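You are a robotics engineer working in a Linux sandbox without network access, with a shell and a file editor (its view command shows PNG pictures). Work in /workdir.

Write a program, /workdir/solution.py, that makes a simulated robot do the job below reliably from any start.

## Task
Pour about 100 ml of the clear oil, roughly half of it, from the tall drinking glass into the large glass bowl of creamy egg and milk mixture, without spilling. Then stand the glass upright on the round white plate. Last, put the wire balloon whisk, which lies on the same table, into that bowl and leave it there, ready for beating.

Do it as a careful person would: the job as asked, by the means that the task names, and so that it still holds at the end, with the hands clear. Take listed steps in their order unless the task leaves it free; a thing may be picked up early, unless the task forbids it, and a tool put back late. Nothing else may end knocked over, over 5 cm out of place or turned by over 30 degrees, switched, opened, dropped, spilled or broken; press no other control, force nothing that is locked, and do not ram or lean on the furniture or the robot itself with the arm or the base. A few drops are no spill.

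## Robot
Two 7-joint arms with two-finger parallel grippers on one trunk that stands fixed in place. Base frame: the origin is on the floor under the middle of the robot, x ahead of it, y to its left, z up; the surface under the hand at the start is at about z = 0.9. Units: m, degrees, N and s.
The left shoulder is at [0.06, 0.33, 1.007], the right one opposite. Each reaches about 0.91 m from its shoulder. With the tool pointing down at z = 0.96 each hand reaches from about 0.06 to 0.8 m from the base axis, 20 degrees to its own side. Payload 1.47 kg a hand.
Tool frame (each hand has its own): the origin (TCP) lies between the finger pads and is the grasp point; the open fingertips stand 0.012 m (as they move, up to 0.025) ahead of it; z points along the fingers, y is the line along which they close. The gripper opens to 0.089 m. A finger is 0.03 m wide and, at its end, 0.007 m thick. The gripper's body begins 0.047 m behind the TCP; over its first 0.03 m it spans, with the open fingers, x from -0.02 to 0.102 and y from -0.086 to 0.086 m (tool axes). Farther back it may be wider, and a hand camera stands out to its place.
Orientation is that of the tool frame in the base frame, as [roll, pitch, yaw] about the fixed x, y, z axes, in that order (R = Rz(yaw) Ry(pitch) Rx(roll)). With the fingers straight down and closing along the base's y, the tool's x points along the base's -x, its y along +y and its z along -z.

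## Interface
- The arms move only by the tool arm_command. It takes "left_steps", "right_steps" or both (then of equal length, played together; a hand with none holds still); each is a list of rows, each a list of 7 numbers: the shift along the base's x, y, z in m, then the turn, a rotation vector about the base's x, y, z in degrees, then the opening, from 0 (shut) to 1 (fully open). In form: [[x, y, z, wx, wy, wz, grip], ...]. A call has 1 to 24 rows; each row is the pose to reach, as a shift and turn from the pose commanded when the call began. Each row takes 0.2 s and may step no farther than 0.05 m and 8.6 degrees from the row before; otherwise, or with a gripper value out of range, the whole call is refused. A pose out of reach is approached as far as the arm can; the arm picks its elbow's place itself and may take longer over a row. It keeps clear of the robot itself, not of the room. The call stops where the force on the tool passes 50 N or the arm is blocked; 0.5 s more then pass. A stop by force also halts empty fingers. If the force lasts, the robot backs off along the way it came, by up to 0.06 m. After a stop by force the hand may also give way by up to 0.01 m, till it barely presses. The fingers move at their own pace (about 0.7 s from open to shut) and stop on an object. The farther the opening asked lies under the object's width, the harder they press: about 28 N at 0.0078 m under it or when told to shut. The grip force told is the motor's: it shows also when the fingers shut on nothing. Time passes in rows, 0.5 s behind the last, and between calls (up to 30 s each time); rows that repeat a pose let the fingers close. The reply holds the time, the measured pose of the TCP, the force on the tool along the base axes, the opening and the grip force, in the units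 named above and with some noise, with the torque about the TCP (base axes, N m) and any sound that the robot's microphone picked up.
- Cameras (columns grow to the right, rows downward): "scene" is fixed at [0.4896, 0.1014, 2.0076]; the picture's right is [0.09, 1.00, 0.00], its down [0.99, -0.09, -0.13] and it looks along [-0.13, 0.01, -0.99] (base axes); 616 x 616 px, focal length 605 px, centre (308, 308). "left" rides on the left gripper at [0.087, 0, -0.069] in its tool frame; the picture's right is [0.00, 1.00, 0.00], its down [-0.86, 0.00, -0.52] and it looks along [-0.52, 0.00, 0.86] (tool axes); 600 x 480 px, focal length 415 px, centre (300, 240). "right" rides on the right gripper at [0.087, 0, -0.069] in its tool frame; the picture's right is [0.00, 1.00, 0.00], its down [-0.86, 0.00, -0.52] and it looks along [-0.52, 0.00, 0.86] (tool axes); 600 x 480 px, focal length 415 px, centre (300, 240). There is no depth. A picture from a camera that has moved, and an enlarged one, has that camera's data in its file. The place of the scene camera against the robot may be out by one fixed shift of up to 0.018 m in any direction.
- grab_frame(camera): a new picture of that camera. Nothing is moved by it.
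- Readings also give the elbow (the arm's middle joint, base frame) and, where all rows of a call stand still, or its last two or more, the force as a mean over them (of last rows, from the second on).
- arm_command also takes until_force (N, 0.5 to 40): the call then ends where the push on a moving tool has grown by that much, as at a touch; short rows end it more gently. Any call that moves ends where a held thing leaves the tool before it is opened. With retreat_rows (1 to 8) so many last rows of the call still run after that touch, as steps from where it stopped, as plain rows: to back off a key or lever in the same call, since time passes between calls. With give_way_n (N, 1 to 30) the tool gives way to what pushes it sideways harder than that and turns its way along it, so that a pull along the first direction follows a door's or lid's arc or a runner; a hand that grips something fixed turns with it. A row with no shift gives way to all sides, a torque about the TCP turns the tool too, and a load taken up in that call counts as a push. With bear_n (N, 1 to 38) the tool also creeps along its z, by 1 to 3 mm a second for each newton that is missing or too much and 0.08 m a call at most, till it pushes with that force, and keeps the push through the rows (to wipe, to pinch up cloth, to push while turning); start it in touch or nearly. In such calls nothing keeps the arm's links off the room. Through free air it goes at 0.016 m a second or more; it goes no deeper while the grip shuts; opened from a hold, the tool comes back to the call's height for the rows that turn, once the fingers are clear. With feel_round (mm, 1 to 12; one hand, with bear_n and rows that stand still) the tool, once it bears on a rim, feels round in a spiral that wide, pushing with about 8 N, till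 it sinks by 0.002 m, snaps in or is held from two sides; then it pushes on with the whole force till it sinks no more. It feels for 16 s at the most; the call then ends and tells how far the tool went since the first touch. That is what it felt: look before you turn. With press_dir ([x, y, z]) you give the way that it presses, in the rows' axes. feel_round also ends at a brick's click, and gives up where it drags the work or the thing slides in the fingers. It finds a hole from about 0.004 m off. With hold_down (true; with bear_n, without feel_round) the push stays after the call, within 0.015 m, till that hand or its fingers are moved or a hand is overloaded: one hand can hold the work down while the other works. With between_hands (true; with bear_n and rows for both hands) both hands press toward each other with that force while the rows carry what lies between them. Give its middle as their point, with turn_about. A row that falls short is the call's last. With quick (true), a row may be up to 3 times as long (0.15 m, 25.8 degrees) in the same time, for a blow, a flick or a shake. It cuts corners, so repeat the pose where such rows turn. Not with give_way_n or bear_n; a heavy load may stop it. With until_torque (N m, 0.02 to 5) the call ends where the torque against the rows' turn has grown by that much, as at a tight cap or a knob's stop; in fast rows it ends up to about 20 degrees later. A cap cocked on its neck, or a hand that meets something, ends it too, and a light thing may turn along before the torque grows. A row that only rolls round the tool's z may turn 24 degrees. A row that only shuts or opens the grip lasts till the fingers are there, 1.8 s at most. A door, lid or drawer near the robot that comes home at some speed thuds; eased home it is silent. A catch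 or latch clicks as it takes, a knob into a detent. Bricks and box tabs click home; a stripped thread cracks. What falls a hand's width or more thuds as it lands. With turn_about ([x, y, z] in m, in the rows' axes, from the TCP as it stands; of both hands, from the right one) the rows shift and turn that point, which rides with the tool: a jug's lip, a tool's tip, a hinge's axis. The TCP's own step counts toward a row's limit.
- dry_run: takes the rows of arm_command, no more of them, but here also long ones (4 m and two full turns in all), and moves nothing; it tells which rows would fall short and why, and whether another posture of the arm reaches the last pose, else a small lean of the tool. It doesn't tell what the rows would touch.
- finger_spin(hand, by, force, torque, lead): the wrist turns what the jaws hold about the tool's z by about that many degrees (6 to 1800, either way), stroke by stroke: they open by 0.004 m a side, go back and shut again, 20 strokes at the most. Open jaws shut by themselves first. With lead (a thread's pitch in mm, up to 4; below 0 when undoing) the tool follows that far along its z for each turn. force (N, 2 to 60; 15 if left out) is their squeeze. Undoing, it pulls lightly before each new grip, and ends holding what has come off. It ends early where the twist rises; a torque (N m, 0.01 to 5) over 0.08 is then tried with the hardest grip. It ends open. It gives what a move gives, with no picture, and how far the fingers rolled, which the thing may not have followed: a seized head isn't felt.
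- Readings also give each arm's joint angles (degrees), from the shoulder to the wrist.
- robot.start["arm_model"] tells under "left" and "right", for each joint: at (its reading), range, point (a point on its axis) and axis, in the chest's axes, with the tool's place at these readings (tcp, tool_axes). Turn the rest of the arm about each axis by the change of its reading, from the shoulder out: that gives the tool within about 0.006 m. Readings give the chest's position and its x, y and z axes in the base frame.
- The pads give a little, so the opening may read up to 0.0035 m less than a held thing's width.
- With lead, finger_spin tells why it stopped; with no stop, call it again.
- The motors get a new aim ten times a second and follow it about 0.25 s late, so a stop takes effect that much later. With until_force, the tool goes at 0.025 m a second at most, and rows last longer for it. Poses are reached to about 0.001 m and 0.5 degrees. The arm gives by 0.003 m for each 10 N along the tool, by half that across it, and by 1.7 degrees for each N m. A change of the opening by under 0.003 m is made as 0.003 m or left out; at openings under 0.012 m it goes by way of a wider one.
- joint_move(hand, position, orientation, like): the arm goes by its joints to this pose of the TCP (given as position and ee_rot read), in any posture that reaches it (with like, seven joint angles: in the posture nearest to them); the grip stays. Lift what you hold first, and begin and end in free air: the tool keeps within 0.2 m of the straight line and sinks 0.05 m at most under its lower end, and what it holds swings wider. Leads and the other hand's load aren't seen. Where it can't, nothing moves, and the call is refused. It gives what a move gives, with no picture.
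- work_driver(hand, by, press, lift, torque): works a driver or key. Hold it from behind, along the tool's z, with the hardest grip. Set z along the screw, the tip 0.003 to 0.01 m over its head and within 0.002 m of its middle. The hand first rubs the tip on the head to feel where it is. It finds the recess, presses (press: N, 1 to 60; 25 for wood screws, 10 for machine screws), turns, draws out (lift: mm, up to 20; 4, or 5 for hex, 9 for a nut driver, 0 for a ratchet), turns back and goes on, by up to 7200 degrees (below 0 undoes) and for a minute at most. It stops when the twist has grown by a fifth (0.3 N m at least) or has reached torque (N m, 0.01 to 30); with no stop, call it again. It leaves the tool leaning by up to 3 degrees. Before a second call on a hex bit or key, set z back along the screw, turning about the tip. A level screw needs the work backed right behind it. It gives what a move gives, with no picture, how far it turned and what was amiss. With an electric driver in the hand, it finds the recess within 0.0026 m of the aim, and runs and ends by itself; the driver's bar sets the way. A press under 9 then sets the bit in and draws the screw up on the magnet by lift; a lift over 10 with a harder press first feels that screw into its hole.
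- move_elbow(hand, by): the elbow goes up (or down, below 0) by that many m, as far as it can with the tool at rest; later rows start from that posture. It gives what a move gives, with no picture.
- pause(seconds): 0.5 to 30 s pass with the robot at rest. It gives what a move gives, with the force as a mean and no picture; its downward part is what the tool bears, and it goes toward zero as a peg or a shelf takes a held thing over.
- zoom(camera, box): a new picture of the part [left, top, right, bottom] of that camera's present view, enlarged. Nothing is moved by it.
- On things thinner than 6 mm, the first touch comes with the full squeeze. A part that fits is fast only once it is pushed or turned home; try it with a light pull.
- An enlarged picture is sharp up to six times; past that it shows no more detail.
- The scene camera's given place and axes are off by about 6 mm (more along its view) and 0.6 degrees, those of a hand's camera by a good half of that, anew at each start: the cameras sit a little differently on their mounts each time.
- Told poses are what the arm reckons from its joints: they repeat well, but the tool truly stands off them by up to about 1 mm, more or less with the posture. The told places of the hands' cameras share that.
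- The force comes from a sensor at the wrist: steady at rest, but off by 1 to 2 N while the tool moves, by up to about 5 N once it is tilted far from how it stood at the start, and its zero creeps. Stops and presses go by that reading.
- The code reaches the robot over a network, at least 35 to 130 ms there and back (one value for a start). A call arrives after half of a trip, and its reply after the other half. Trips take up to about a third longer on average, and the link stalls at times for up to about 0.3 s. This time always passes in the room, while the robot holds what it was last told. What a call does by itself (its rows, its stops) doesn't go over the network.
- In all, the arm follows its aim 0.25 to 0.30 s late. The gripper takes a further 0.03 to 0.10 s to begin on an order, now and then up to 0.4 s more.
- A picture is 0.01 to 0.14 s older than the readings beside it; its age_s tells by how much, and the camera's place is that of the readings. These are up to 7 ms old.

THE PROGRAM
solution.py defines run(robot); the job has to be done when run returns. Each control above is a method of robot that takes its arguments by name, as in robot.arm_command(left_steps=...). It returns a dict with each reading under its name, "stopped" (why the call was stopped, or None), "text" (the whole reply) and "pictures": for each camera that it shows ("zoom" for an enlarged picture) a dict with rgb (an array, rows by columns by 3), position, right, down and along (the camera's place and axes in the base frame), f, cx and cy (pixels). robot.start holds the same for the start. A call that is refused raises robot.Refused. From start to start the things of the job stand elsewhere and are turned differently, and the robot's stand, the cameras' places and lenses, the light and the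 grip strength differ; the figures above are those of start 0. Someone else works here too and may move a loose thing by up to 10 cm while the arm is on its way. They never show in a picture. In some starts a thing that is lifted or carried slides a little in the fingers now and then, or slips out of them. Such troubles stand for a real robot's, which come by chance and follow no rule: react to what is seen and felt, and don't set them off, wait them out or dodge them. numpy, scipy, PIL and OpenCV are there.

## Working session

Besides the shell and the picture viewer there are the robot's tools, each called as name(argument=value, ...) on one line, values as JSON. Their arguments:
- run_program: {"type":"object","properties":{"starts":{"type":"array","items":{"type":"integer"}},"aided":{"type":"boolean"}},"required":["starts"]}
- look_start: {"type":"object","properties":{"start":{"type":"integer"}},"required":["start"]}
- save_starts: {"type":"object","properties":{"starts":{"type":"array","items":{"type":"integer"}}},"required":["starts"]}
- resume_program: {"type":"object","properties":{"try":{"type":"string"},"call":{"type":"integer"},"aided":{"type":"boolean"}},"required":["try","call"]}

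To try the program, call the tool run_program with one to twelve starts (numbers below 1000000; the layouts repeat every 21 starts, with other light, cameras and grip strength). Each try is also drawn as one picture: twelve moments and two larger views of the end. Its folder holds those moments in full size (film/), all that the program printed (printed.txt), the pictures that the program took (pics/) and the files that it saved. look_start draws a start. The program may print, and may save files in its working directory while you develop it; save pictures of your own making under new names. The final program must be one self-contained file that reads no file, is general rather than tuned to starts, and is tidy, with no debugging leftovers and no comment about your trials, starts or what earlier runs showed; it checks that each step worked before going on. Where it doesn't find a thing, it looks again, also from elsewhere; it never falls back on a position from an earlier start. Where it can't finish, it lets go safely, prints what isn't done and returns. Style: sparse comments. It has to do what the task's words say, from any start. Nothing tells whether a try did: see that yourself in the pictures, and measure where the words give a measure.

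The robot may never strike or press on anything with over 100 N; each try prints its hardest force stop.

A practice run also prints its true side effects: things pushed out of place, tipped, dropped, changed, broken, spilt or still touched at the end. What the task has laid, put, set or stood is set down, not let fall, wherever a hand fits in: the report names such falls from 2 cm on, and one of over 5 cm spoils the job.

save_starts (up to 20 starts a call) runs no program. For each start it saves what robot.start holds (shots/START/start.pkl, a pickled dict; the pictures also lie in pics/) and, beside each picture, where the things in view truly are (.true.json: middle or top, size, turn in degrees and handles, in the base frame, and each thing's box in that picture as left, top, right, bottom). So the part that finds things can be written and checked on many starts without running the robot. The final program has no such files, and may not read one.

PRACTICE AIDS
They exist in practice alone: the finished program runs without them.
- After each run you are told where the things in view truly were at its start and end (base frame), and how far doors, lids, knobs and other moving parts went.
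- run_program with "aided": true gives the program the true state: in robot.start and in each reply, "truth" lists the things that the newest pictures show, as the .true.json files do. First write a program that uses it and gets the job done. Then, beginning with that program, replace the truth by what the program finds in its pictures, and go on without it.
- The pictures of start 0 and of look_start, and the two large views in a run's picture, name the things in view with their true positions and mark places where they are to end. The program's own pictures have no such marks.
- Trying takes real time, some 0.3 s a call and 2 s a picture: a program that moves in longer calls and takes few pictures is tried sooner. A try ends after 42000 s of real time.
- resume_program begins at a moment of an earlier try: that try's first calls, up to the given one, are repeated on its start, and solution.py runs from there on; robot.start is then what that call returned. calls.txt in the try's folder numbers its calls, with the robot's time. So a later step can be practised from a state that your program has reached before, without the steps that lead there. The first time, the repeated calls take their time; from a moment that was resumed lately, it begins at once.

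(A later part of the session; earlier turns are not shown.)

```bash
cd /workdir; cat dev/p1_head.py dev/p2_vision.py
```

```text
"""Pour 100 ml of oil into the egg bowl, stand the glass on the plate, leave the whisk in the bowl."""
from dataclasses import dataclass
from itertools import product

import cv2
import numpy as np
from scipy.optimize import least_squares
from scipy.spatial.transform import Rotation

UP = np.array([0.0, 0.0, 1.0])
TABLE = 0.9
NEAR_EDGE = 0.22
MIDDLE = np.array([0.6, 0.0])
JAW = 0.0887
WANTED = 100.0
OTHER = {"left": "right", "right": "left"}
PARKING = {"left": np.array([0.24, 0.33, 1.28]), "right": np.array([0.24, -0.33, 1.28])}
YAWS = range(-105, 106, 15)
POURS = list(product(YAWS, (1, -1)))
LOOKOUTS = ((0.45, 0.4), (0.62, 0.35), (0.55, 0.08))
# The least score at which a thing counts as seen, in a search no wider than NARROW and in a wider one.
NARROW = 0.14
SURE = {"glass": (0.5, 0.5), "bowl": (0.35, 0.5), "plate": (0.35, 0.5), "whisk": (0.2, 0.22)}

# Radius and height of each round thing's rim.
RIMS = {"glass": (0.040, 0.108), "bowl": (0.111, 0.101), "plate": (0.099, 0.019)}
VESSEL_HEIGHT = 0.09
GLASS_HEIGHT, GLASS_DEPTH, PLATE_FLOOR = 0.108, 0.099, 0.006
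GLASS_PITCH, CARRY_HEIGHT = 15.0, 0.135

# The whisk's radius along its axis, from the handle's end to the tip, and how it lies on a table.
WHISK_ALONG = np.array([-0.140, -0.050, -0.025, -0.015, 0.030, 0.070, 0.095, 0.115, 0.130, 0.138])
WHISK_RADIUS = np.array([0.0105, 0.0105, 0.008, 0.006, 0.019, 0.029, 0.032, 0.028, 0.017, 0.0])
HANDLE_ALONG = np.array([-0.139, -0.122, -0.056, -0.029, -0.024, -0.017])
HANDLE_RADIUS = np.array([0.0092, 0.0104, 0.0104, 0.0081, 0.0084, 0.0084])
WHISK_HEIGHT, WHISK_SLOPE = 0.022, 5.0
WHISK_GRASP, BALLOON = -0.105, 0.1
WHISK_LEAN, BALLOON_REST = 24.0, 0.048


def unit(v):
    v = np.asarray(v, float)
    return v / np.maximum(np.linalg.norm(v, axis=-1, keepdims=True), 1e-12)


def turn(axis, degrees):
    return Rotation.from_rotvec(unit(axis) * np.radians(degrees)).as_matrix()


def heading(yaw, rise=0.0):
    yaw, rise = np.radians([yaw, rise])
    return np.array([np.cos(yaw) * np.cos(rise), np.sin(yaw) * np.cos(rise), np.sin(rise)])


def bearing(v):
    return np.degrees(np.arctan2(v[1], v[0]))


def distance(a, b):
    return float(np.linalg.norm(np.subtract(a[:2], b[:2])))


def spot(xy, height=0.0):
    return np.array([xy[0], xy[1], TABLE + height])


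def circle(centre, axis, radius, count=120):
    a = unit(np.cross(axis, [0.0, 1.0, 0.1]))
    t = np.linspace(0, 2 * np.pi, count, endpoint=False)[:, None]
    return centre + radius * (a * np.cos(t) + np.cross(axis, a) * np.sin(t))

def inner_radius(depth):
    return 0.0396 - 0.085 * depth


def oil_volume(depth, tilt=0.0):
    """The ml in the glass, tilted by so many degrees, with the oil's surface this far below the lip."""
    down = (np.arange(200) + 0.5) * GLASS_DEPTH / 200
    radius = inner_radius(down)
    cos, sin = np.cos(np.radians(tilt)), max(np.sin(np.radians(tilt)), 1e-6)
    chord = np.clip((inner_radius(0) - (down * cos - depth) / sin) / radius, -1, 1)
    area = radius ** 2 * (np.arccos(chord) - chord * np.sqrt(1 - chord ** 2))
    return 1e6 * GLASS_DEPTH * area.mean()


def tilt_for(ml):
    """The tilt at which so much oil stays in the glass; it stands a little over the lip before it runs."""
    return min(np.arange(15, 85, 0.2), key=lambda tilt: abs(oil_volume(-0.0035, tilt) - ml))



# ---------------------------------------------------------------- seeing

class View:
    def __init__(self, picture, mount=(0.0, 0.0, 0.0, 0.0)):
        self.rgb = np.asarray(picture["rgb"], np.float32)
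        self.grey = self.rgb.mean(axis=2)
        told = np.column_stack([picture["right"], picture["down"], picture["along"]])
        self.place = picture["position"] + told @ mount[:3]
        self.axes = told @ turn(UP, mount[3])
        self.f = picture["f"]
        self.middle = np.array([picture["cx"], picture["cy"]]) - 0.5

    def project(self, points):
        p = (points - self.place) @ self.axes
        return self.middle + self.f * p[..., :2] / np.maximum(p[..., 2:], 1e-3)

    def inside(self, pixels, margin=2):
        size = np.array(self.grey.shape[::-1])
        return ((pixels >= margin) & (pixels < size - 1 - margin)).all(axis=-1)

    def pixel_size(self, point):
        return np.linalg.norm(point - self.place) / self.f


def sample(image, pixels):
    pixels = np.clip(pixels, -9999, 9999).astype(np.float32)
    return cv2.remap(image, pixels[..., 0], pixels[..., 1], cv2.INTER_LINEAR, borderMode=cv2.BORDER_REPLICATE)


def blur(image, sigma):
    return cv2.GaussianBlur(image, (0, 0), sigma)


def correlate(image, kernel):
    return cv2.filter2D(image, -1, kernel.astype(np.float32), borderType=cv2.BORDER_CONSTANT)


class TopView:
    """A picture redrawn as seen from above on one level; rows run along x, columns along y.

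    even and odd hold the direction of its edges (or thin lines) with the angle doubled, so that light
    and dark ones count alike; busy tells, from 0 to 1, how strongly neighbouring ones agree.
    """

    def __init__(self, view, centre, half, finest, slope=(0.0, 0.0), lines=False):
        self.step = max(finest, 0.7 * view.pixel_size(centre))
        ticks = np.arange(-int(half / self.step), int(half / self.step) + 1) * self.step
        self.xy = np.stack(np.meshgrid(ticks + centre[0], ticks + centre[1], indexing="ij"), axis=-1)
        pixels = view.project(np.dstack([self.xy, centre[2] + (self.xy - centre[:2]) @ slope]))
        self.valid = view.inside(pixels, 4).astype(np.float32)
        self.rgb = sample(blur(view.rgb, max(0.6, 0.6 * self.step / view.pixel_size(centre))), pixels)
        self.grey = self.rgb.mean(axis=2)
        if lines:
            xx, yy, xy = (cv2.Sobel(blur(self.grey, 0.7), -1, *order) / 4 for order in ((0, 2), (2, 0), (1, 1)))
            field = (xx - yy + 2j * xy) * np.sign(xx + yy)
            field *= np.abs(field)
        else:
            field = ((cv2.Scharr(self.grey, -1, 0, 1) + 1j * cv2.Scharr(self.grey, -1, 1, 0)) / 32) ** 2
        grain = max(0.25, np.median(np.abs(field)[self.valid > 0])) if self.valid.any() else 1.0
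        field *= self.valid / (np.abs(field) + 9 * grain)
        self.even, self.odd = field.real.astype(np.float32), field.imag.astype(np.float32)
        self.busy = np.hypot(blur(self.even, 2.5), blur(self.odd, 2.5))

    def pool(self, step):
        size = tuple(int(n * self.step / max(step, self.step)) for n in self.grey.shape)
        self.step *= self.grey.shape[0] / size[0]
        for name in ("xy", "valid", "rgb", "grey", "even", "odd", "busy"):
            setattr(self, name, cv2.resize(getattr(self, name), size, interpolation=cv2.INTER_AREA))
        return self

    def offsets(self, reach):
        ticks = np.arange(-int(reach / self.step) - 1, int(reach / self.step) + 2) * self.step
        return np.meshgrid(ticks, ticks, indexing="ij")

    def mean(self, image, weight):
        return correlate(image * self.valid, weight) / np.maximum(correlate(self.valid, weight), 1e-3)

    def edges(self, weight, normal):
        """How well the edges under weight lie across the angles normal."""
        weight = weight / weight.sum()
        return correlate(self.even, weight * np.cos(2 * normal)) + correlate(self.odd, weight * np.sin(2 * normal))

    def ring(self, radius, width):
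        x, y = self.offsets(radius + 3 * width + 3 * self.step)
        return self.edges(np.exp(-0.5 * ((np.hypot(x, y) - radius) / max(width, self.step)) ** 2), np.arctan2(y, x))

    def between(self, image, inner, outer):
        r = np.hypot(*self.offsets(outer))
        return self.mean(image, ((r >= inner) & (r <= outer)).astype(float))

    def chroma(self):
        return (self.rgb[..., 0] - self.rgb[..., 2]) / (self.rgb[..., 0] + self.rgb[..., 2] + 20)

    def peaks(self, score, count, apart):
        score, found = score.copy(), []
        for _ in range(count):
            at = np.unravel_index(score.argmax(), score.shape)
            found.append((float(score[at]), self.xy[at]))
            score[np.linalg.norm(self.xy - self.xy[at], axis=-1) < apart] = -1
        return found


def ramp(value, low, high):
    return np.clip((value - low) / (high - low), 0, 1)


def find_round(view, name, around, reach):
    """The best place of a round thing within reach of a point, as (score, xy).
    In a narrow search its rim alone counts, so that it may be partly hidden."""
    radius, height = RIMS[name]
    fine = name == "glass"
    top = TopView(view, spot(around, height), reach + radius + 0.02, 0.0007 if fine else 0.0015)
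    score = top.ring(radius, 0.001 if fine else 0.0018)
    if name == "bowl" and reach > NARROW:
        score *= 0.3 + 0.7 * ramp(top.between(top.chroma(), 0, radius), 0.06, 0.11)
    if name == "plate" and reach > NARROW:
        inner, outer = (top.between(top.grey, a * radius, b * radius) for a, b in ((0.8, 0.95), (1.04, 1.12)))
        score *= ramp(inner / (outer + 1), 1.05, 1.25)
        score *= 1 - 0.8 * ramp(top.between(np.hypot(top.even, top.odd), 0, 0.9 * radius), 0.15, 0.3)
    score[(np.linalg.norm(top.xy - around[:2], axis=-1) > reach) | (top.xy[..., 0] < NEAR_EDGE)] = -1
    return top.peaks(score, 1, radius)[0]


def find_vessels(view):
    """Every round rim over the table, as (xy, radius)."""
    top = TopView(view, spot(MIDDLE, VESSEL_HEIGHT), 0.6, 0.0025)
    rims = [(score, xy, radius) for radius in np.arange(0.04, 0.14, 0.0025)
            for score, xy in top.peaks(top.ring(radius, 0.001), 3, radius)]
    found = []
    for score, xy, radius in sorted(rims, key=lambda rim: -rim[0]):
        if score > 0.42 and xy[0] - radius > NEAR_EDGE and all(distance(xy, at) > max(r, radius) for at, r in found):
            found.append((xy, radius))
    return found


def whisk_score(top, yaw):
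    x, y = top.offsets(0.165)
    c, s, _ = heading(yaw)
    along, side = c * x + s * y, c * y - s * x
    radius = np.interp(along, WHISK_ALONG, WHISK_RADIUS)
    widening = (np.interp(along + 0.005, WHISK_ALONG, WHISK_RADIUS) - np.interp(along - 0.005, WHISK_ALONG, WHISK_RADIUS)) / 0.01
    normal = np.radians(yaw + 90) + np.arctan(widening * side / np.maximum(radius, 0.005))
    gap = np.abs(side) - radius
    handle = (along > -0.138) & (along < -0.02) & (gap < 0.001)
    wires = (along > -0.01) & (along < 0.12) & (gap < 0.001)
    around = (np.abs(along) < 0.13) & (gap > 0.005) & (gap < 0.025)
    beyond = (np.abs(np.abs(along) - 0.152) < 0.009) & (np.abs(side) < 0.015)
    grip, left, right, past = (np.maximum(top.edges(part * 1.0, normal), 0) for part in
                               (handle, wires & (side > 0.003), wires & (side < -0.003), beyond))
    score = grip ** 0.3 * (left * right) ** 0.35 - 0.8 * past - correlate(top.busy, 0.7 * around / around.sum())
    return score * (1 - ramp(correlate(top.chroma(), handle / handle.sum()), 0.12, 0.2))


def find_whisk(view, around, reach):
    """The best place of the lying whisk within reach of a point, as (score, xy of its middle, yaw toward the tip)."""
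    def best(centre, reach, step, yaws, slope):
        top = TopView(view, spot(centre, WHISK_HEIGHT), reach + 0.17, 0.0008, slope, lines=True).pool(step)
        near = (np.linalg.norm(top.xy - centre[:2], axis=-1) <= reach) & (top.xy[..., 0] > NEAR_EDGE)
        scores = np.array([np.where(near, whisk_score(top, yaw), -1) for yaw in yaws])
        k, *at = np.unravel_index(scores.argmax(), scores.shape)
        return float(scores.max()), top.xy[tuple(at)], yaws[k]

    _, xy, yaw = best(around, reach, 0.005, np.arange(0, 360, 8), np.zeros(2))
    return best(xy, 0.025, 0.0015, yaw + np.arange(-6, 6.1, 1.5), np.tan(np.radians(WHISK_SLOPE)) * heading(yaw)[:2])


def across(view, points, ahead, aside):
    """An outline in the picture: its pixels, its normals (toward aside) and how far aside lies along them."""
    pixels = view.project(points)
    normal = unit(view.project(points + 1e-4 * unit(ahead)) - pixels)[:, ::-1] * [1, -1]
    width = ((view.project(points + aside) - pixels) * normal).sum(axis=1, keepdims=True)
    return pixels, normal * np.where(width < 0, -1, 1), np.abs(width)


def snap(view, model, start, spread, reaches, respond):
    """Fit the outline model(x) to the picture's edges. Gives x and the share of the outline that fits."""
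    image = blur(view.grey, 0.8)
    x = np.array(start, float)
    for reach in reaches:
        pixels, normal, width = across(view, *model(x))
        steps = np.arange(-reach, reach + 0.1, 0.5)

        def slope(offset):
            at = pixels[:, None] + normal[:, None] * (steps + offset)[..., None]
            return sample(image, at + normal[:, None] / 2) - sample(image, at - normal[:, None] / 2)

        def misses(x):
            return ((view.project(model(x)[0]) - target) * normal).sum(axis=1)[used]

        strength = respond(slope, width)
        target = pixels + normal * steps[strength.argmax(axis=1), None]
        shown = view.inside(pixels)
        used = shown & (strength.max(axis=1) > 2.5)
        x = least_squares(lambda x: np.r_[misses(x), (x - start) / spread], x, x_scale=spread,
                          loss="cauchy", f_scale=max(1.0, reach / 6)).x
    return x, (np.abs(misses(x)) < 1.5).sum() / max(shown.sum(), len(shown) / 3)


def finger_outline():
    """Straight edges of the open fingers in the tool frame: points, directions and outward sides."""
    edges = [((0.016, 0.0475, 0.0098), (0.016, 0.0505, 0.0098), (0, 0, 1)),
             ((0.011, 0.0444, 0.0108), (-0.010, 0.0444, 0.0108), (0, 0, 1)),
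             ((-0.0143, 0.0444, 0.006), (-0.0143, 0.0444, -0.008), (0, -1, 0)),
             ((0.016, 0.0514, 0.009), (0.016, 0.0514, -0.001), (0, 1, 0))]
    parts = (np.vstack([np.linspace(a, b, 12) for a, b, _ in edges]),
             np.repeat([np.subtract(b, a) for a, b, _ in edges], 12, axis=0),
             np.repeat([side for _, _, side in edges], 12, axis=0) * 1e-4)
    return [np.vstack([p, p * [1, -1, 1]]) for p in parts]


def camera_mount(view, tcp, axes):
    """A hand camera's shift and roll off its told pose, judged by the open fingers, and the share that fits."""
    points, ahead, aside = (p @ axes.T for p in finger_outline())
    seen = (tcp + points - view.place) @ view.axes

    def model(x):
        return view.place + (seen - x[:3]) @ turn(UP, x[3]) @ view.axes.T, ahead, aside

    return snap(view, model, np.zeros(4), np.array([0.003, 0.003, 0.004, 0.6]), (36, 24, 12, 6, 3),
                lambda slope, width: slope(0))


def fit_rim(view, centre, axis, lean):
    """The glass's rim near a guess: its centre, its axis (free by about lean degrees) and the share that fits."""
    a = unit(np.cross(axis, [0.0, 1.0, 0.1]))
    b = np.cross(axis, a)
    spokes = circle(0, axis, 1)

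    def leaning(x):
        return Rotation.from_rotvec(np.radians(x[3] * a + x[4] * b)).as_matrix()

    def model(x):
        out = spokes @ leaning(x).T
        return centre + x[:3] + RIMS["glass"][0] * out, np.cross(leaning(x) @ axis, out), 0.001 * out

    def band(slope, width):
        return 2 * np.sqrt(np.abs(slope(-width) * slope(width))) + 0.3 * (slope(width) - slope(-width))

    spread = np.array([0.01, 0.01, 0.01, lean, lean])
    x, share = max((snap(view, model, np.zeros(5), spread, (40, 24, 12, 6, 3)[skip:], band) for skip in range(4)),
                   key=lambda fit: fit[1])
    return centre + x[:3], leaning(x) @ axis, share


def oil_depth(view, centre, least):
    """How far the oil's surface lies below the rim of the upright glass, or None where it doesn't show."""
    image = blur(view.grey, 0.7)
    depths = np.arange(least, 0.085, 0.0005)
    spokes = circle(0, UP, 1, 180)
    rings = (centre - depths[:, None, None] * UP + inner_radius(depths)[:, None, None] * spokes).reshape(-1, 3)
    spokes = np.tile(spokes, (len(depths), 1))
    scores = []
    for dx, dy in product((-0.001, -0.0005, 0, 0.0005, 0.001), repeat=2):
        pixels, normal, _ = across(view, rings + [dx, dy, 0], np.cross(UP, spokes), 0.001 * spokes)
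        pixels, normal = pixels.reshape(len(depths), -1, 2), normal.reshape(len(depths), -1, 2)
        far, out, on, within, deep = (sample(image, pixels + k * normal) for k in (1.5, 1, 0, -1, -1.5))
        strength = np.abs(out - within) + np.abs(2 * on - far - deep)
        shown = view.inside(pixels)
        strength /= strength + 2 * np.median(strength[shown]) + 1
        scores.append((strength * shown).sum(axis=1) / np.maximum(shown.sum(axis=1), 40))
    scores = np.max(scores, axis=0)
    scores -= np.median(scores)
    weights = np.maximum(scores - scores.max() / 2, 0) * (np.abs(depths - depths[scores.argmax()]) < 0.004)
    note("oil_depth", np.average(depths, weights=weights).round(4), depths[scores.argmax()].round(4), scores.max().round(2))
    return np.average(depths, weights=weights) if scores.max() > 0.1 else None


def fit_handle(view, middle, axis, spread):
    """The whisk by its handle, near a guess: its middle, its axis and how clearly the outline shows, from 0 to 1.
    spread tells how far it may be off along, aside and up (m), and in yaw and pitch (degrees)."""
    aside = unit(np.cross(UP, axis))
    frame = np.array([axis, aside, np.cross(axis, aside)])
    along, arc = np.linspace(HANDLE_ALONG[0], HANDLE_ALONG[-1], 30), np.radians(np.linspace(45, 135, 7))
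    radius = np.interp(along, HANDLE_ALONG, HANDLE_RADIUS)
    sides = np.vstack([np.column_stack([along, sign * radius, 0 * along]) for sign in (1, -1)])
    ends = np.vstack([np.column_stack([along[i] + 0 * arc, radius[i] * np.cos(arc), radius[i] * np.sin(arc)]) for i in (0, -1)])
    du, dv = unit(view.project(middle - 0.02 * axis) - view.project(middle - 0.12 * axis))
    random = np.random.default_rng(0)
    tried = random.normal(0, spread, (6000, 5))
    for sigma in (3.0, 2.2, 1.6, 1.2, 0.9, 0.9):
        image = blur(view.rgb, sigma)
        gu, gv = (cv2.Scharr(image, -1, *order) * sigma / 32 for order in ((1, 0), (0, 1)))
        lengthwise, crosswise = np.abs(gu * du + gv * dv).max(axis=2), np.abs(gu * dv - gv * du).max(axis=2)
        axes = unit(axis + np.radians(tried[:, 3:]) @ frame[1:])
        middles = middle + tried[:, :3] @ frame + WHISK_GRASP * (axis - axes)
        wide = unit(np.cross(view.place - middles, axes))
        frames = np.stack([axes, wide, np.cross(axes, wide)], axis=1)
        clear = 0
        for outline, edge, weight in ((sides, crosswise - lengthwise, 0.7), (ends, lengthwise - crosswise, 0.3)):
            pixels = view.project(middles[:, None] + outline @ frames)
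            strength = np.maximum(sample(edge, pixels), 0)
            clear += weight * np.where(view.inside(pixels), strength / (strength + 1.5), 0.4).mean(axis=1)
        best = np.argsort(0.01 * ((tried / spread) ** 2).sum(axis=1) - clear)[:60]
        found = middles[best[:10]].mean(axis=0), unit(axes[best[:10]].mean(axis=0)), clear[best[0]]
        tried = np.repeat(tried[best], 50, axis=0)
        tried += random.multivariate_normal(np.zeros(5), 0.3 * np.cov(tried.T), len(tried))
    return found
```

```bash
cd /workdir; cat dev/p3_arm.py dev/p4_rig.py
```

```text
# ---------------------------------------------------------------- planning

# Balls (x, y, z, radius) that stand for the hand, in the tool frame.
HAND = np.array([(0, 0.047, 0, 0.015), (0, -0.047, 0, 0.015), (0, 0.066, -0.07, 0.022), (0, -0.066, -0.07, 0.022),
                 (0, 0, -0.09, 0.04), (-0.035, 0, -0.095, 0.022), (0.087, 0, -0.085, 0.03),
                 (0, 0, -0.15, 0.045), (0, 0, -0.2, 0.045), (0, 0, -0.25, 0.05)])
# Postures from which the search for an arm's first pose sets out.
SEEDS = np.array([(20, -10, 0, 110, 0, 100, -130), (20, -10, 0, 110, 0, 100, 130), (20, -10, 0, 110, 0, 100, 0),
                  (0, -10, 5, 140, 100, 60, -130), (0, -10, 5, 140, -100, 60, 130),
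                  (0, -10, 5, 140, -80, -60, 50), (0, -10, 5, 140, 80, -60, -50)], float)


def facing(yaw, pitch):
    """Tool axes with the fingers toward yaw and pitch degrees below level, the camera on top."""
    return turn(UP, yaw) @ turn([0, 1, 0], pitch) @ np.array([[0, 0, 1], [0, -1, 0], [1, 0, 0]])


def swing(start, goal):
    """The least turn that takes one direction to another."""
    normal = np.cross(start, goal)
    return turn(normal, np.degrees(np.arctan2(np.linalg.norm(normal), start @ goal)))


def twist(start, goal):
    return Rotation.from_matrix(goal @ np.swapaxes(start, -1, -2)).as_rotvec()


class Arm:
    """An arm's kinematics, for many postures at once."""

    def __init__(self, start, hand):
        model = start["arm_model"][hand]
        chest, axes = np.array(start["chest position"]), np.array(start["chest axes"])
        self.at, self.range = np.array(model["at"]), np.array(model["range"])
        self.points, self.axes = chest + np.array(model["point"]) @ axes, unit(np.array(model["axis"]) @ axes)
        self.tcp, self.tool = chest + np.array(model["tcp"]) @ axes, (np.array(model["tool_axes"]) @ axes).T

    def forward(self, joints):
        """The tool's places and axes, and each joint's point and axis."""
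        rotation, shift = np.tile(np.eye(3), (len(joints), 1, 1)), np.zeros((len(joints), 3))
        points, axes = [], []
        for point, axis, angle in zip(self.points, self.axes, np.radians(joints - self.at).T):
            points.append(rotation @ point + shift)
            axes.append(rotation @ axis)
            rotation = rotation @ Rotation.from_rotvec(angle[:, None] * axis).as_matrix()
            shift = points[-1] - rotation @ point
        return rotation @ self.tcp + shift, rotation @ self.tool, np.stack(points, 1), np.stack(axes, 1)

    def follow(self, joints, place, tool, rounds):
        """Step toward the poses by the least joint motion, as the arm itself does."""
        for _ in range(rounds):
            tcp, now, points, axes = self.forward(joints)
            miss = np.hstack([place - tcp, 0.3 * twist(now, tool)])
            jacobian = np.dstack([np.cross(axes, tcp[:, None] - points), 0.3 * axes])
            square = np.swapaxes(jacobian, 1, 2) @ jacobian + 1e-5 * np.eye(6)
            step = np.degrees(jacobian @ np.linalg.solve(square, miss[..., None]))[..., 0]
            step *= np.minimum(1, 20 / (np.abs(step).max(axis=1, keepdims=True) + 1e-9))
            joints = np.clip(joints + step, *self.range.T)
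        return joints, np.linalg.norm(miss, axis=1), np.sqrt(np.linalg.eigvalsh(square)[:, 0])

    def room(self, joints, obstacles):
        """The least gap between the hand or forearm and the table or upright cylinders (x, y, radius, top)."""
        tcp, tool, points, _ = self.forward(joints)
        forearm = [points[:, 3] + share * (points[:, 5] - points[:, 3]) for share in (0, 0.33, 0.66, 1)]
        balls = np.hstack([tcp[:, None] + HAND[:, :3] @ np.swapaxes(tool, 1, 2), np.stack(forearm, 1)])
        beside = np.linalg.norm(balls[:, :, None, :2] - obstacles[:, :2], axis=-1) - obstacles[:, 2]
        above = balls[..., 2:] - obstacles[:, 3]
        gaps = np.minimum(np.hypot(np.maximum(beside, 0), np.maximum(above, 0)).min(axis=2), balls[..., 2] - TABLE)
        return (gaps - np.r_[HAND[:, 3], np.full(4, 0.06)]).min(axis=1)

    def plan(self, joints, stages, obstacles, jump=False):
        """Choose one route (a list of poses) from each stage, so that the arm keeps away from its limits,
        from stretched or folded postures and from obstacles. With jump, the first pose may be taken in any posture.
        Gives the workable choices, the best first, as (cost, first posture, route numbers)."""
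        now = np.array([joints], float)
        joints = first = np.vstack([now, SEEDS]) if jump else now
        cost, chosen = np.zeros(len(joints)), np.zeros((len(joints), 0), int)
        for routes in stages:
            old, new = np.divmod(np.arange(len(joints) * len(routes)), len(routes))
            joints, first, cost, chosen = joints[old], first[old], cost[old], np.column_stack([chosen[old], new])
            least = np.full((4, len(joints)), np.inf)
            for poses in zip(*routes):
                place, tool = (np.array(part)[new] for part in zip(*poses))
                if jump:
                    joints = first = self.follow(joints, place, tool, 25)[0]
                    cost, jump = cost + np.linalg.norm(first - now, axis=1) / 1000, False
                tcp, axes = self.forward(joints)[:2]
                spin = twist(axes, tool)
                count = int(max(np.linalg.norm(place - tcp, axis=1).max() / 0.05, np.linalg.norm(spin, axis=1).max() / 0.25)) + 1
                for share in np.arange(1, count + 1) / count:
                    before = joints
                    joints, miss, ease = self.follow(joints, tcp + share * (place - tcp),
                                                     Rotation.from_rotvec(share * spin).as_matrix() @ axes, 3)
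                    cost = cost + np.linalg.norm(joints - before, axis=1) / 500
                    slack = np.minimum(joints - self.range[:, 0], self.range[:, 1] - joints).min(axis=1)
                    least = np.minimum(least, [(slack - 4) / 6, (ease - 0.01) / 0.015, self.room(joints, obstacles) / 0.01,
                                               np.where(miss < 0.004, np.inf, 0)])
            cost = cost + (1 / np.maximum(least, 1e-9)).sum(axis=0)
            keep = [i for i in np.argsort(cost)[:60] if cost[i] < 20]
            if not keep:
                return []
            joints, first, cost, chosen = joints[keep], first[keep], cost[keep], chosen[keep]
        return list(zip(cost, first, chosen))


@dataclass
class Hold:
    """A held thing in the tool frame: the glass's rim or the whisk's middle, and the thing's axis."""
    name: str
    hand: str
    point: np.ndarray
    axis: np.ndarray
    width: float = 0.0
    taken_at: tuple = None

    def pose(self, point, tool):
        return point - tool @ self.point, tool

    def place(self, pose):
        return pose[0] + pose[1] @ self.point, pose[1] @ self.axis


def glass_hold(hand):
    tool = facing(0, GLASS_PITCH)
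    return Hold("glass", hand, tool.T @ [0.005, 0, 0.043], tool.T @ UP)


def upright(hold, rim, yaw):
    """The pose that has the held glass upright with its rim at that point."""
    tool = facing(yaw, GLASS_PITCH)
    return hold.pose(rim, swing(tool @ hold.axis, UP) @ tool)


def pouring(hold, bowl, yaw, side, tilt):
    """The pose that has the held glass tilted to one side, its lip over the bowl's middle and all just above the rim."""
    tip = turn(heading(yaw), side * tilt)
    out = side * np.cross(heading(yaw), UP)
    tcp, tool = hold.pose(-tip @ out * RIMS["glass"][0], tip @ upright(hold, UP, yaw)[1])
    foot = tip @ (-GLASS_HEIGHT * UP - 0.006 * out)
    lowest = min(0, foot[2], tcp[2] + (HAND[:, :3] @ tool[2] - HAND[:, 3]).min())
    return tcp + spot(bowl, RIMS["bowl"][1] + 0.018 - lowest), tool


def glass_approach(hand, rim, yaw):
    """From above and behind the glass to the grasp."""
    return [upright(glass_hold(hand), rim - back * heading(yaw) + up * UP, yaw)
            for back, up in ((0.13, 0.2), (0.13, 0.09), (0.12, 0), (0.06, 0), (0, 0))]


def carried(hold, xy, yaw, rise=0.0):
    return upright(hold, spot(xy, CARRY_HEIGHT + GLASS_HEIGHT + rise), yaw)


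def pour_route(hold, bowl, yaw, side):
    tilts = [pouring(hold, bowl, yaw, side, tilt) for tilt in (0, 35, 72, 35, 0)]
    over = carried(hold, hold.place(tilts[0])[0], yaw)
    return [over, *tilts, over]


def stand_route(hold, xy, yaw):
    """Down onto the plate, back from the glass and up."""
    rim = spot(xy, PLATE_FLOOR + GLASS_HEIGHT)
    return [carried(hold, xy, yaw)] + [upright(hold, rim - back * heading(yaw) + up * UP, yaw)
                                       for back, up in ((0, 0), (0.1, 0.01), (0.1, 0.2))]


def overlook(xy, yaw, height):
    """The pose that has the hand's camera looking straight down on a place."""
    return spot(xy, height - 0.1) - 0.04 * heading(yaw), facing(yaw, 59)


def whisk_approach(middle, yaw, pitch):
    """From a view of the whole whisk down to the end of its handle."""
    grasp = spot(middle, 0.032) + WHISK_GRASP * heading(yaw)
    return [overlook(middle, yaw, 0.36)] + [(grasp + up * UP, facing(yaw, pitch)) for up in (0.13, 0.05, 0)]


def whisk_hold(hand, middle, yaw, pose):
    return Hold("whisk", hand, pose[1].T @ (spot(middle, WHISK_HEIGHT) - pose[0]), pose[1].T @ heading(yaw, WHISK_SLOPE))


def leaning(hold, bowl, yaw, height):
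    """The pose that has the whisk slanting as it rests in the bowl, with its balloon so high over the table."""
    axis = heading(yaw, -WHISK_LEAN)
    tool = swing(facing(yaw, 80) @ hold.axis, axis) @ facing(yaw, 80)
    return hold.pose(spot(bowl, height) + 0.037 * heading(yaw) - BALLOON * axis, tool)


def whisk_route(hold, bowl, yaw):
    over, rest = leaning(hold, bowl, yaw, 0.17), leaning(hold, bowl, yaw, BALLOON_REST)
    return [over, rest, (rest[0] - 0.09 * rest[1][:, 2], rest[1])]


# ---------------------------------------------------------------- the robot

class Trouble(Exception):
    """A step didn't go as it should."""


class Refusal(Trouble):
    """The robot refused a call; nothing has moved."""


class Rig:
    def __init__(self, robot):
        self.robot = robot
        self.state = dict(robot.start)
        self.arms = {hand: Arm(robot.start, hand) for hand in OTHER}
        self.rest = {hand: self.joints(hand) for hand in OTHER}
        self.grip = dict.fromkeys(OTHER, 1.0)
        self.mounts = {camera: np.zeros(4) for camera in ("scene", *OTHER)}
        self.mount_fit = dict.fromkeys(OTHER, 0.4)

    def call(self, control, **arguments):
        try:
            reply = getattr(self.robot, control)(**arguments)
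        except self.robot.Refused as refusal:
            raise Refusal(f"{control} was refused: {refusal}") from None
        self.state.update(reply)
        return reply

    def pose(self, hand):
        return (np.array(self.state[hand + "_position"]),
                Rotation.from_euler("xyz", self.state[hand + "_ee_rot"], degrees=True).as_matrix())

    def joints(self, hand):
        return self.state[hand + "_joint angles"]

    def opening(self, hand):
        return self.state[hand + "_opening"]

    def look(self, camera):
        picture = self.call("grab_frame", camera=camera)["pictures"][camera]
        if camera != "scene" and self.mount_fit[camera] < 0.9 and self.opening(camera) > JAW - 0.0005:
            mount, share = camera_mount(View(picture), *self.pose(camera))
            note("mount", camera, mount, share)
            if share > self.mount_fit[camera]:
                self.mounts[camera], self.mount_fit[camera] = mount, share
        return View(picture, self.mounts[camera])

    def drive(self, hand, poses, step, rate, **options):
        """Go straight from pose to pose by rows of at most step m and rate degrees. Gives why it stopped, if it did."""
        path = [self.pose(hand)]
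        for place, tool in poses:
            start, axes = path[-1]
            spin = twist(axes, tool)
            count = int(max(np.linalg.norm(place - start) / step, np.degrees(np.linalg.norm(spin)) / rate)) + 1
            path += [(start + share * (place - start), Rotation.from_rotvec(share * spin).as_matrix() @ axes)
                     for share in np.arange(1, count + 1) / count]
        for at in range(0, len(path) - 1, 24):
            start, axes = path[at]
            rows = [np.r_[place - start, np.degrees(twist(axes, tool)), self.grip[hand]].tolist()
                    for place, tool in path[at + 1:at + 25]]
            stopped = self.call("arm_command", **{hand + "_steps": rows}, **options)["stopped"]
            if stopped:
                return stopped
        return None

    def move(self, hand, *poses, step=0.03, rate=5.0):
        stopped = self.drive(hand, poses, step, rate)
        if stopped:
            raise Trouble(stopped)
        place, tool = self.pose(hand)
        note("at", hand, place, self.joints(hand), "miss", place - poses[-1][0], np.degrees(twist(tool, poses[-1][1])))
        if np.linalg.norm(place - poses[-1][0]) > 0.008 or np.linalg.norm(twist(tool, poses[-1][1])) > 0.05:
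            raise Trouble(f"the {hand} hand fell short of its aim")

    def lower(self, hand, depth, force):
        """Go down till the tool touches. Gives whether it did."""
        place, tool = self.pose(hand)
        stopped = self.drive(hand, [(place - depth * UP, tool)], 0.0025, 1.0, until_force=force)
        note("lower", stopped, self.pose(hand)[0], self.state[hand + "_ft_force"])
        return bool(stopped)

    def try_jump(self, hand, pose, posture):
        """Go to a pose by the joints. Gives whether the robot accepted that."""
        angles = Rotation.from_matrix(pose[1]).as_euler("xyz", degrees=True)
        try:
            stopped = self.call("joint_move", hand=hand, position=pose[0].tolist(), orientation=angles.tolist(),
                                like=[float(angle) for angle in posture])["stopped"]
        except Refusal as refusal:
            note("REFUSED", refusal)
            return False
        note("jump", hand, self.joints(hand), np.round(posture))
        if stopped:
            raise Trouble(stopped)
        return True

    def set_grip(self, hand, grip):
        self.grip[hand] = grip
        self.call("arm_command", **{hand + "_steps": [[0, 0, 0, 0, 0, 0, grip]] * 4})

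    def park(self, hand):
        """Take an empty hand up and out of the way, with its camera looking over the table."""
        place, tool = self.pose(hand)
        parked = PARKING[hand], facing(180, 110)
        if np.linalg.norm(place - parked[0]) < 0.02:
            return
        if place[2] < TABLE + 0.24:
            self.drive(hand, [(spot(place, 0.26), tool)], 0.025, 5.0)
        if not self.try_jump(hand, parked, self.rest[hand]):
            self.drive(hand, [(spot((place + parked[0]) / 2, 0.4), tool)], 0.04, 5.0)
            if not self.try_jump(hand, parked, self.rest[hand]):
                self.drive(hand, [(parked[0], tool)], 0.04, 5.0)
        if self.grip[hand] < 1:
            self.set_grip(hand, 1.0)
```

```bash
cd /workdir; cat dev/p5_job.py dev/debug.py
```

```text
# ---------------------------------------------------------------- the job

class Job:
    def __init__(self, robot):
        self.rig = Rig(robot)
        self.places = {}
        self.whisk_yaw = 0.0
        self.doubted = set()
        self.vessels = None
        self.hold = None
        self.depth = None

    # Finding things

    def spot_in(self, view, name, around, reach):
        """Note where a thing is if the picture shows it. Gives whether it does."""
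        if name == "whisk":
            score, xy, yaw = find_whisk(view, around, reach)
        else:
            (score, xy), yaw = find_round(view, name, around, reach), self.whisk_yaw
        note("spot", name, round(score, 2), xy, yaw, reach)
        if score < SURE[name][reach > NARROW]:
            return False
        self.places[name], self.whisk_yaw = xy, yaw
        return True

    def free_hands(self):
        return [hand for hand in OTHER if not self.hold or self.hold.hand != hand]

    def locate(self, name):
        """Look where the thing was, then over the whole table, then from close by with the free hands."""
        if name not in self.doubted:
            if name in self.places and self.spot_in(self.rig.look("scene"), name, self.places[name], NARROW):
                return
            if any(self.spot_in(self.rig.look(camera), name, MIDDLE, 0.7) for camera in ("scene", *self.free_hands())):
                return
        self.doubted.discard(name)
        for hand in self.free_hands():
            found = any(self.search_at(hand, name, np.array([x, y * np.sign(PARKING[hand][1])])) for x, y in LOOKOUTS)
            self.rig.park(hand)
            if found:
                return
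        raise Trouble(f"the {name} was not found")

    def search_at(self, hand, name, xy):
        pose = overlook(xy, 0, 0.42)
        plans = self.plan(hand, [[[pose]]], jump=True)
        return (any(self.rig.try_jump(hand, pose, posture) for _, posture, _ in plans)
                and self.spot_in(self.rig.look(hand), name, xy, 0.3))

    def survey(self, *names):
        for hand in self.free_hands():
            self.rig.park(hand)
        if self.vessels is None:
            self.learn_table()
        for name in names:
            self.locate(name)

    def learn_table(self):
        """Line the scene camera up with the hands' cameras, and note the vessels that aren't part of the job."""
        scene, *close = (self.rig.look(camera) for camera in ("scene", *OTHER))
        rough = {name: self.places[name] for name in RIMS if self.spot_in(scene, name, MIDDLE, 0.7)}
        seen = [(find_round(view, name, xy, 0.045), xy) for name, xy in rough.items() for view in close]
        shifts = [there - xy for (score, there), xy in seen if score > 0.5]
        note("shifts", np.round(shifts, 4).tolist())
        if shifts:
            self.rig.mounts["scene"][:3] = scene.axes.T @ np.r_[np.median(shifts, axis=0), 0]
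        rims = find_vessels(scene) + [(xy, radius) for view in close for xy, radius in find_vessels(view)
                                      if not scene.inside(scene.project(circle(spot(xy, VESSEL_HEIGHT), UP, radius))).all()]
        self.vessels = [(*xy, radius + 0.01, TABLE + VESSEL_HEIGHT + 0.01) for xy, radius in rims
                        if all(distance(xy, at) > RIMS[name][0] + radius - 0.03 for name, at in rough.items())]
        note("vessels", np.round(self.vessels, 3).tolist())
        self.spot_in(self.rig.look("scene"), "whisk", MIDDLE, 0.7)

    def has_moved(self, name):
        """Look again at what the holding hand is over. Gives whether it has left the place it was thought to be at."""
        before, hand = self.places[name], self.hold.hand
        if not any(self.spot_in(self.rig.look(camera), name, before, NARROW) for camera in ("scene", OTHER[hand], hand)):
            raise Trouble(f"the {name} is no longer in sight")
        return distance(before, self.places[name]) > 0.012

    # Planning

    def plan(self, hand, stages, without=None, jump=False):
        far_side = PARKING[OTHER[hand]]
        obstacles = [(0, 0, 0.06, 2), (0.06, far_side[1], 0.12, 2), (*far_side[:2], 0.12, 2), *self.vessels]
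        for name, xy in self.places.items():
            if name == without:
                continue
            if name == "whisk":
                obstacles += [(*(xy + along * heading(self.whisk_yaw)[:2]), radius + 0.01, TABLE + 2 * radius)
                              for along, radius in zip(WHISK_ALONG, WHISK_RADIUS)]
            else:
                obstacles.append((*xy, RIMS[name][0] + 0.003, TABLE + RIMS[name][1]))
        return self.rig.arms[hand].plan(self.rig.joints(hand), stages, np.array(obstacles), jump)

    def enter(self, name, options):
        """Bring a hand to the start of the best way to a thing. options(hand) lists (cost, posture, pose, choice)."""
        for hand in ("left", "right") if self.places[name][1] > 0.1 else ("right", "left"):
            for cost, posture, pose, choice in sorted(options(hand), key=lambda option: option[0]):
                if self.rig.try_jump(hand, pose, posture):
                    note("enter", name, hand, cost, choice)
                    return hand, choice
        raise Trouble(f"no safe way to the {name} was found")

    def best(self, choices, *stages):
        """The choice whose route, in the first stage, suits the holding arm best."""
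        plans = self.plan(self.hold.hand, [stage(self.hold) for stage in stages], without=self.hold.name)
        if not plans:
            raise Trouble(f"no safe way on with the {self.hold.name} was found")
        note("best", plans[0][0], choices[plans[0][2][0]])
        return choices[plans[0][2][0]]

    def pour_routes(self, hold):
        return [pour_route(hold, self.places["bowl"], yaw, side) for yaw, side in POURS]

    def stand_routes(self, hold):
        return [stand_route(hold, self.places["plate"], yaw) for yaw in YAWS]

    def whisk_routes(self, hold):
        return [whisk_route(hold, self.places["bowl"], yaw) for yaw in YAWS]

    # Holding

    def close_on(self, hold, grip, width):
        hold.taken_at = self.rig.pose(hold.hand)
        self.rig.set_grip(hold.hand, grip)
        hold.width = self.rig.opening(hold.hand)
        note("grip", hold.name, hold.width)
        if abs(hold.width - width) > 0.006:
            raise Trouble(f"the fingers missed the {hold.name}")
        self.hold = hold

    def still_held(self):
        return abs(self.rig.opening(self.hold.hand) - self.hold.width) < 0.009

    def check_hold(self):
        """See how the held thing sits in the fingers now. Gives the picture."""
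        hold = self.hold
        view = self.rig.look(hold.hand)
        if not self.still_held():
            raise Trouble(f"the {hold.name} has left the fingers")
        tcp, tool = pose = self.rig.pose(hold.hand)
        if hold.name == "glass":
            point, axis, fit = fit_rim(view, *hold.place(pose), 5.0)
        else:
            point, axis, fit = fit_handle(view, *hold.place(pose), [0.008, 0.001, 0.004, 0.7, 9])
        note("held", hold.name, tool.T @ (point - tcp), tool.T @ axis, round(fit, 2), self.rig.opening(hold.hand))
        if fit > 0.6:
            hold.point = tool.T @ (point - tcp)
            if hold.name == "whisk" or np.linalg.norm(tool.T @ axis - hold.axis) > np.radians(1.5):
                hold.axis = tool.T @ axis
        return view

    def let_go(self, grip):
        self.rig.set_grip(self.hold.hand, grip)
        self.hold = None

    def back_off(self, hand):
        """Draw open fingers back from the glass, if they are about it."""
        tcp, tool = self.rig.pose(hand)
        gap = distance(tcp, self.places.get("glass", [9, 9]))
        if gap < 0.08 and tcp[2] < TABLE + GLASS_HEIGHT + 0.04:
            self.rig.drive(hand, [(tcp - (0.11 - gap) * heading(bearing(tool[:, 2])) + 0.008 * UP, tool)], 0.012, 5.0)

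    # The glass

    def take_glass(self, *onward):
        self.survey("glass", "bowl", "plate")
        rim = spot(self.places["glass"], GLASS_HEIGHT)

        def options(hand):
            hold = glass_hold(hand)
            routes = [glass_approach(hand, rim, yaw) + [carried(hold, rim, yaw)] for yaw in YAWS]
            plans = self.plan(hand, [routes, *(stage(hold) for stage in onward)], without="glass", jump=True)
            return [(cost, posture, routes[picks[0]][0], YAWS[picks[0]]) for cost, posture, picks in plans]

        hand, yaw = self.enter("glass", options)
        view = self.rig.look(hand)
        if not self.spot_in(view, "glass", rim, NARROW):
            self.doubted.add("glass")
            raise Trouble("the glass does not show from close by")
        if distance(rim, self.places["glass"]) > 0.03:
            raise Trouble("the glass has been moved")
        rim = self.confirm_glass(view, spot(self.places["glass"], GLASS_HEIGHT), 0.015)
        for station, slack in enumerate((0.012, 0.012, 0.008, 0.004), 1):
            self.rig.move(hand, glass_approach(hand, rim, yaw)[station], step=0.02)
            rim = self.confirm_glass(self.rig.look(hand), rim, slack)
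        tcp, tool = self.rig.pose(hand)
        self.close_on(Hold("glass", hand, tool.T @ (rim - tcp), tool.T @ UP), 0.5, 0.076)
        self.rig.move(hand, (tcp + 0.015 * UP, tool), step=0.005)
        self.check_hold()
        self.rig.move(hand, carried(self.hold, rim, yaw), step=0.02)

    def confirm_glass(self, view, rim, slack):
        seen, _, fit = fit_rim(view, rim, UP, 0.2)
        note("rim", seen, round(fit, 2))
        if fit < 0.55 or distance(seen, rim) > slack or abs(seen[2] - rim[2]) > 0.012:
            raise Trouble("the glass is not where it was")
        self.places["glass"] = seen[:2]
        return seen

    def level(self, least):
        """The oil's depth under the rim of the held glass, read at three heights; None where it doesn't show."""
        hand, depths = self.hold.hand, []
        tcp, tool = self.rig.pose(hand)
        for rise in (0.04, 0.02, 0.0):
            self.rig.move(hand, carried(self.hold, self.hold.place((tcp, tool))[0], bearing(tool[:, 2]), rise), step=0.01)
            self.rig.call("pause", seconds=1)
            view = self.check_hold()
            depths.append(oil_depth(view, self.hold.place(self.rig.pose(hand))[0], least))
        depths = [depth for depth in depths if depth]
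        return np.median(depths) if depths else None

    def tip(self, yaw, side, start, end, rate):
        tilts = np.linspace(start, end, int(abs(end - start) / rate) + 2)
        self.rig.move(self.hold.hand, *(pouring(self.hold, self.places["bowl"], yaw, side, tilt) for tilt in tilts), step=0.01)

    def pour_down_to(self, ml):
        """Carry the glass to the bowl and tilt it till so much oil is left."""
        hold = self.hold
        brim, tilt = tilt_for(oil_volume(self.depth)) - 6, tilt_for(ml)
        for _ in range(4):
            self.check_hold()
            yaw, side = self.best(POURS, self.pour_routes, self.stand_routes)
            over = pour_route(hold, self.places["bowl"], yaw, side)[0]
            self.rig.move(hold.hand, over, step=0.02, rate=4.0)
            if self.has_moved("bowl"):
                continue
            self.check_hold()
            weigh(self, "before")
            self.tip(yaw, side, 0, brim - 8, 2.0)
            if not self.has_moved("bowl"):
                break
            self.rig.move(hold.hand, over, step=0.01, rate=2.0)
        else:
            raise Trouble("the bowl keeps moving")
        self.check_hold()
        self.tip(yaw, side, brim - 8, brim, 1.5)
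        self.tip(yaw, side, brim, tilt - 3, 0.6)
        self.check_hold()
        self.tip(yaw, side, tilt - 3, tilt, 0.6)
        self.rig.call("pause", seconds=6)
        self.tip(yaw, side, tilt, brim, 1.5)
        self.rig.call("pause", seconds=2)
        self.tip(yaw, side, brim, 0, 2.0)
        self.rig.move(hold.hand, over, step=0.01)
        weigh(self, "after")
        note("TILT", tilt)

    def pour_oil(self):
        if not self.hold:
            self.take_glass(self.pour_routes, self.stand_routes)
        if self.depth is None:
            self.depth = self.level(0.012)
        if self.depth is None:
            raise Trouble("the oil's level does not show")
        full = oil_volume(self.depth)
        keep = full - WANTED
        self.locate("bowl")
        for _ in range(3):
            self.pour_down_to(keep)
            poured = full - oil_volume(self.level(self.depth - 0.002) or self.depth)
            note("FULL", full, "POURED", poured)
            if poured > WANTED - 9:
                break
            keep -= 8
        print(f"Poured about {poured:.0f} ml of {full:.0f} ml.")

    def stand_glass(self):
        if not self.hold:
            self.take_glass(self.stand_routes)
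        hold, rig, hand = self.hold, self.rig, self.hold.hand
        self.locate("plate")
        for _ in range(4):
            self.check_hold()
            yaw = self.best(YAWS, self.stand_routes)
            over = carried(hold, self.places["plate"], yaw)
            rig.move(hand, over, step=0.02, rate=4.0)
            if self.has_moved("plate"):
                continue
            self.check_hold()
            rim = spot(self.places["plate"], PLATE_FLOOR + GLASS_HEIGHT)
            rig.move(hand, upright(hold, rim + 0.025 * UP, yaw), step=0.015)
            if not self.has_moved("plate"):
                break
            rig.move(hand, over, step=0.02)
        else:
            raise Trouble("the plate keeps moving")
        self.check_hold()
        rig.move(hand, upright(hold, rim + 0.012 * UP, yaw), step=0.01)
        touched = rig.lower(hand, 0.022, 3)
        self.check_hold()
        stands, axis = hold.place(rig.pose(hand))
        note("stands", stands, axis)
        if not touched or abs(stands[2] - rim[2]) > 0.005 or axis[2] < np.cos(np.radians(6)):
            raise Trouble("the glass did not meet the plate as it should")
        self.let_go(1.0)
        self.places["glass"] = stands[:2]
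        self.back_off(hand)
        stood(self, hand, stands)
        self.survey("plate", "glass")
        if distance(self.places["glass"], self.places["plate"]) > 0.035:
            raise Trouble("the glass does not stand on the plate's middle")

    # The whisk

    def take_whisk(self):
        def options(hand):
            found = []
            for pitch in (38, 45, 52, 60, 68, 75):
                route = whisk_approach(self.places["whisk"], self.whisk_yaw, pitch)
                hold = whisk_hold(hand, self.places["whisk"], self.whisk_yaw, route[-1])
                route.append((route[-1][0] + 0.15 * UP, route[-1][1]))
                plans = self.plan(hand, [[route], self.whisk_routes(hold)], without="whisk", jump=True)
                found += [(cost, posture, route[0], pitch) for cost, posture, _ in plans[:3]]
            return found

        hand, pitch = self.enter("whisk", options)
        middle, yaw = self.places["whisk"], self.whisk_yaw
        view = self.rig.look(hand)
        if not self.spot_in(view, "whisk", middle, NARROW):
            self.doubted.add("whisk")
            raise Trouble("the whisk does not show from close by")
        if distance(middle, self.places["whisk"]) > 0.03 or heading(yaw) @ heading(self.whisk_yaw) < 0.98:
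            raise Trouble("the whisk has been moved")
        self.confirm_whisk(view)
        self.rig.grip[hand] = 0.75
        for station, step in enumerate((0.03, 0.02, 0.008), 1):
            self.rig.move(hand, whisk_approach(self.places["whisk"], self.whisk_yaw, pitch)[station], step=step)
            self.confirm_whisk(self.rig.look(hand))
        tcp, tool = pose = self.rig.pose(hand)
        self.close_on(whisk_hold(hand, self.places["whisk"], self.whisk_yaw, pose), 0.0, 0.021)
        self.rig.move(hand, (tcp + 0.15 * UP, tool), step=0.02)

    def confirm_whisk(self, view):
        middle, axis, fit = fit_handle(view, spot(self.places["whisk"], WHISK_HEIGHT), heading(self.whisk_yaw, WHISK_SLOPE),
                                       [0.006, 0.003, 0.001, 1.5, 0.5])
        note("handle", middle, bearing(axis), round(fit, 2))
        if fit < 0.5:
            raise Trouble("the whisk is not where it was")
        self.places["whisk"], self.whisk_yaw = middle[:2], bearing(axis)

    def in_bowl(self, middle, axis):
        balloon = middle + BALLOON * axis
        note("balloon", balloon - spot(self.places["bowl"]), np.degrees(np.arcsin(axis[2])))
        return distance(balloon, self.places["bowl"]) < 0.085 and balloon[2] < TABLE + 0.075

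    def leave_whisk(self):
        if not self.hold:
            self.survey("whisk", "bowl")
            self.take_whisk()
        hold, rig, hand = self.hold, self.rig, self.hold.hand
        self.locate("bowl")
        for _ in range(4):
            self.check_hold()
            yaw = self.best(YAWS, self.whisk_routes)
            over = whisk_route(hold, self.places["bowl"], yaw)[0]
            rig.move(hand, over, step=0.025, rate=4.0)
            if not self.has_moved("bowl"):
                break
        else:
            raise Trouble("the bowl keeps moving")
        for height in (0.11, BALLOON_REST + 0.025):
            self.check_hold()
            rig.move(hand, leaning(hold, self.places["bowl"], yaw, height), step=0.012)
        rig.lower(hand, 0.045, 2)
        self.check_hold()
        if not self.in_bowl(*hold.place(rig.pose(hand))):
            raise Trouble("the whisk did not reach the bowl's bottom")
        self.let_go(0.5)
        tcp, tool = rig.pose(hand)
        rig.move(hand, (tcp - 0.09 * tool[:, 2], tool), step=0.015)
        middle, _ = hold.place((tcp, tool))
        middle, axis, fit = fit_handle(rig.look(hand), middle - 0.005 * UP, heading(yaw, -20), [0.012, 0.004, 0.004, 2, 2])
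        note("rests", middle, round(fit, 2))
        rig.park(hand)
        if fit < 0.45 or not self.in_bowl(middle, axis):
            raise Trouble("the whisk does not show in the bowl")

    # Getting out of trouble

    def recover(self):
        """Take what is still held back over the place it came from, and free hands out of the way."""
        if self.hold and not self.still_held():
            self.hold = None
        if self.hold:
            hold, (place, tool) = self.hold, self.hold.taken_at
            tcp, now = self.rig.pose(hold.hand)
            if hold.name == "glass":
                raised = carried(hold, hold.place((tcp, now))[0], bearing(now[:, 2]))
            else:
                raised = spot(tcp, 0.25), now
            self.rig.drive(hold.hand, [raised, (place + 0.15 * UP, tool)], 0.015, 2.5)
        for hand in self.free_hands():
            if self.rig.grip[hand] < 1:
                self.rig.set_grip(hand, 1.0)
            self.back_off(hand)
            self.rig.park(hand)

    def give_up(self):
        """Set what is held down where it came from, and clear the hands."""
        self.recover()
        if self.hold:
            hand, (place, tool) = self.hold.hand, self.hold.taken_at
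            self.rig.move(hand, (place + 0.03 * UP, tool), step=0.015)
            self.rig.lower(hand, 0.04, 3)
            self.let_go(1.0)
            self.recover()


def attempt(job, step):
    for again in range(6):
        try:
            if again:
                job.recover()
            step()
            return True
        except Trouble as trouble:
            print(f"Trouble: {trouble}.")
    return False


def run(robot):
    job = Job(robot)
    steps = [("pouring the oil", job.pour_oil), ("standing the glass on the plate", job.stand_glass),
             ("putting the whisk into the bowl", job.leave_whisk)]
    while steps and attempt(job, steps[0][1]):
        steps.pop(0)
    if steps:
        attempt(job, job.give_up)
        print("Not done: " + ", ".join(name for name, _ in steps) + ".")
    else:
        print("Done.")


np.set_printoptions(precision=4, suppress=True, linewidth=220)
_R = []
_N = {'drinking glass': 'glass', 'large glass mixing bowl': 'bowl', 'side plate': 'plate', 'balloon whisk': 'whisk'}
_T = {}
def note(*a):
    print('  [%s]' % (_R[0].state.get('time') if _R else ''), *a)
_call = Rig.call
def _logged(self, control, **k):
    _R[:] = [self]
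    r = _call(self, control, **k)
    for t in r.get('truth') or []:
        n = _N.get(t['name'])
        if n:
            c = np.array(t['centre'])
            if n not in _T or np.linalg.norm(c - _T[n]) > 0.004:
                _T[n] = c
                note('      TRUE', n, c, {k: v for k, v in t.items() if k in ('yaw', 'tilt', 'turn', 'yaw_deg', 'tilt_deg')})
    return r
Rig.call = _logged
WEIGH = 12
def weigh(job, what):
    if not WEIGH:
        return
    h = job.hold.hand; out = []
    for i in range(WEIGH):
        r = job.rig.call('arm_command', **{h + '_steps': [[0, 0, 0.002, 0, 0, 0, job.rig.grip[h]]] + [[0] * 6 + [job.rig.grip[h]]] * 4})
        out.append(r[h + '_mean force'][2])
    note('WEIGHT', what, np.mean(out).round(3), (np.std(out) / len(out) ** .5).round(3))
def snapshot(job, what):
    job.rig.look(job.hold.hand); job.rig.look(OTHER[job.hold.hand])
def stood(job, hand, stands):
    view = job.rig.look(hand)
    rim, axis, share = fit_rim(view, stands, UP, 3.0)
    note("stood", rim, axis, share, "FINAL", oil_volume(job.depth + 0.0018) - oil_volume(oil_depth(view, rim, 0.012) or 0))
```

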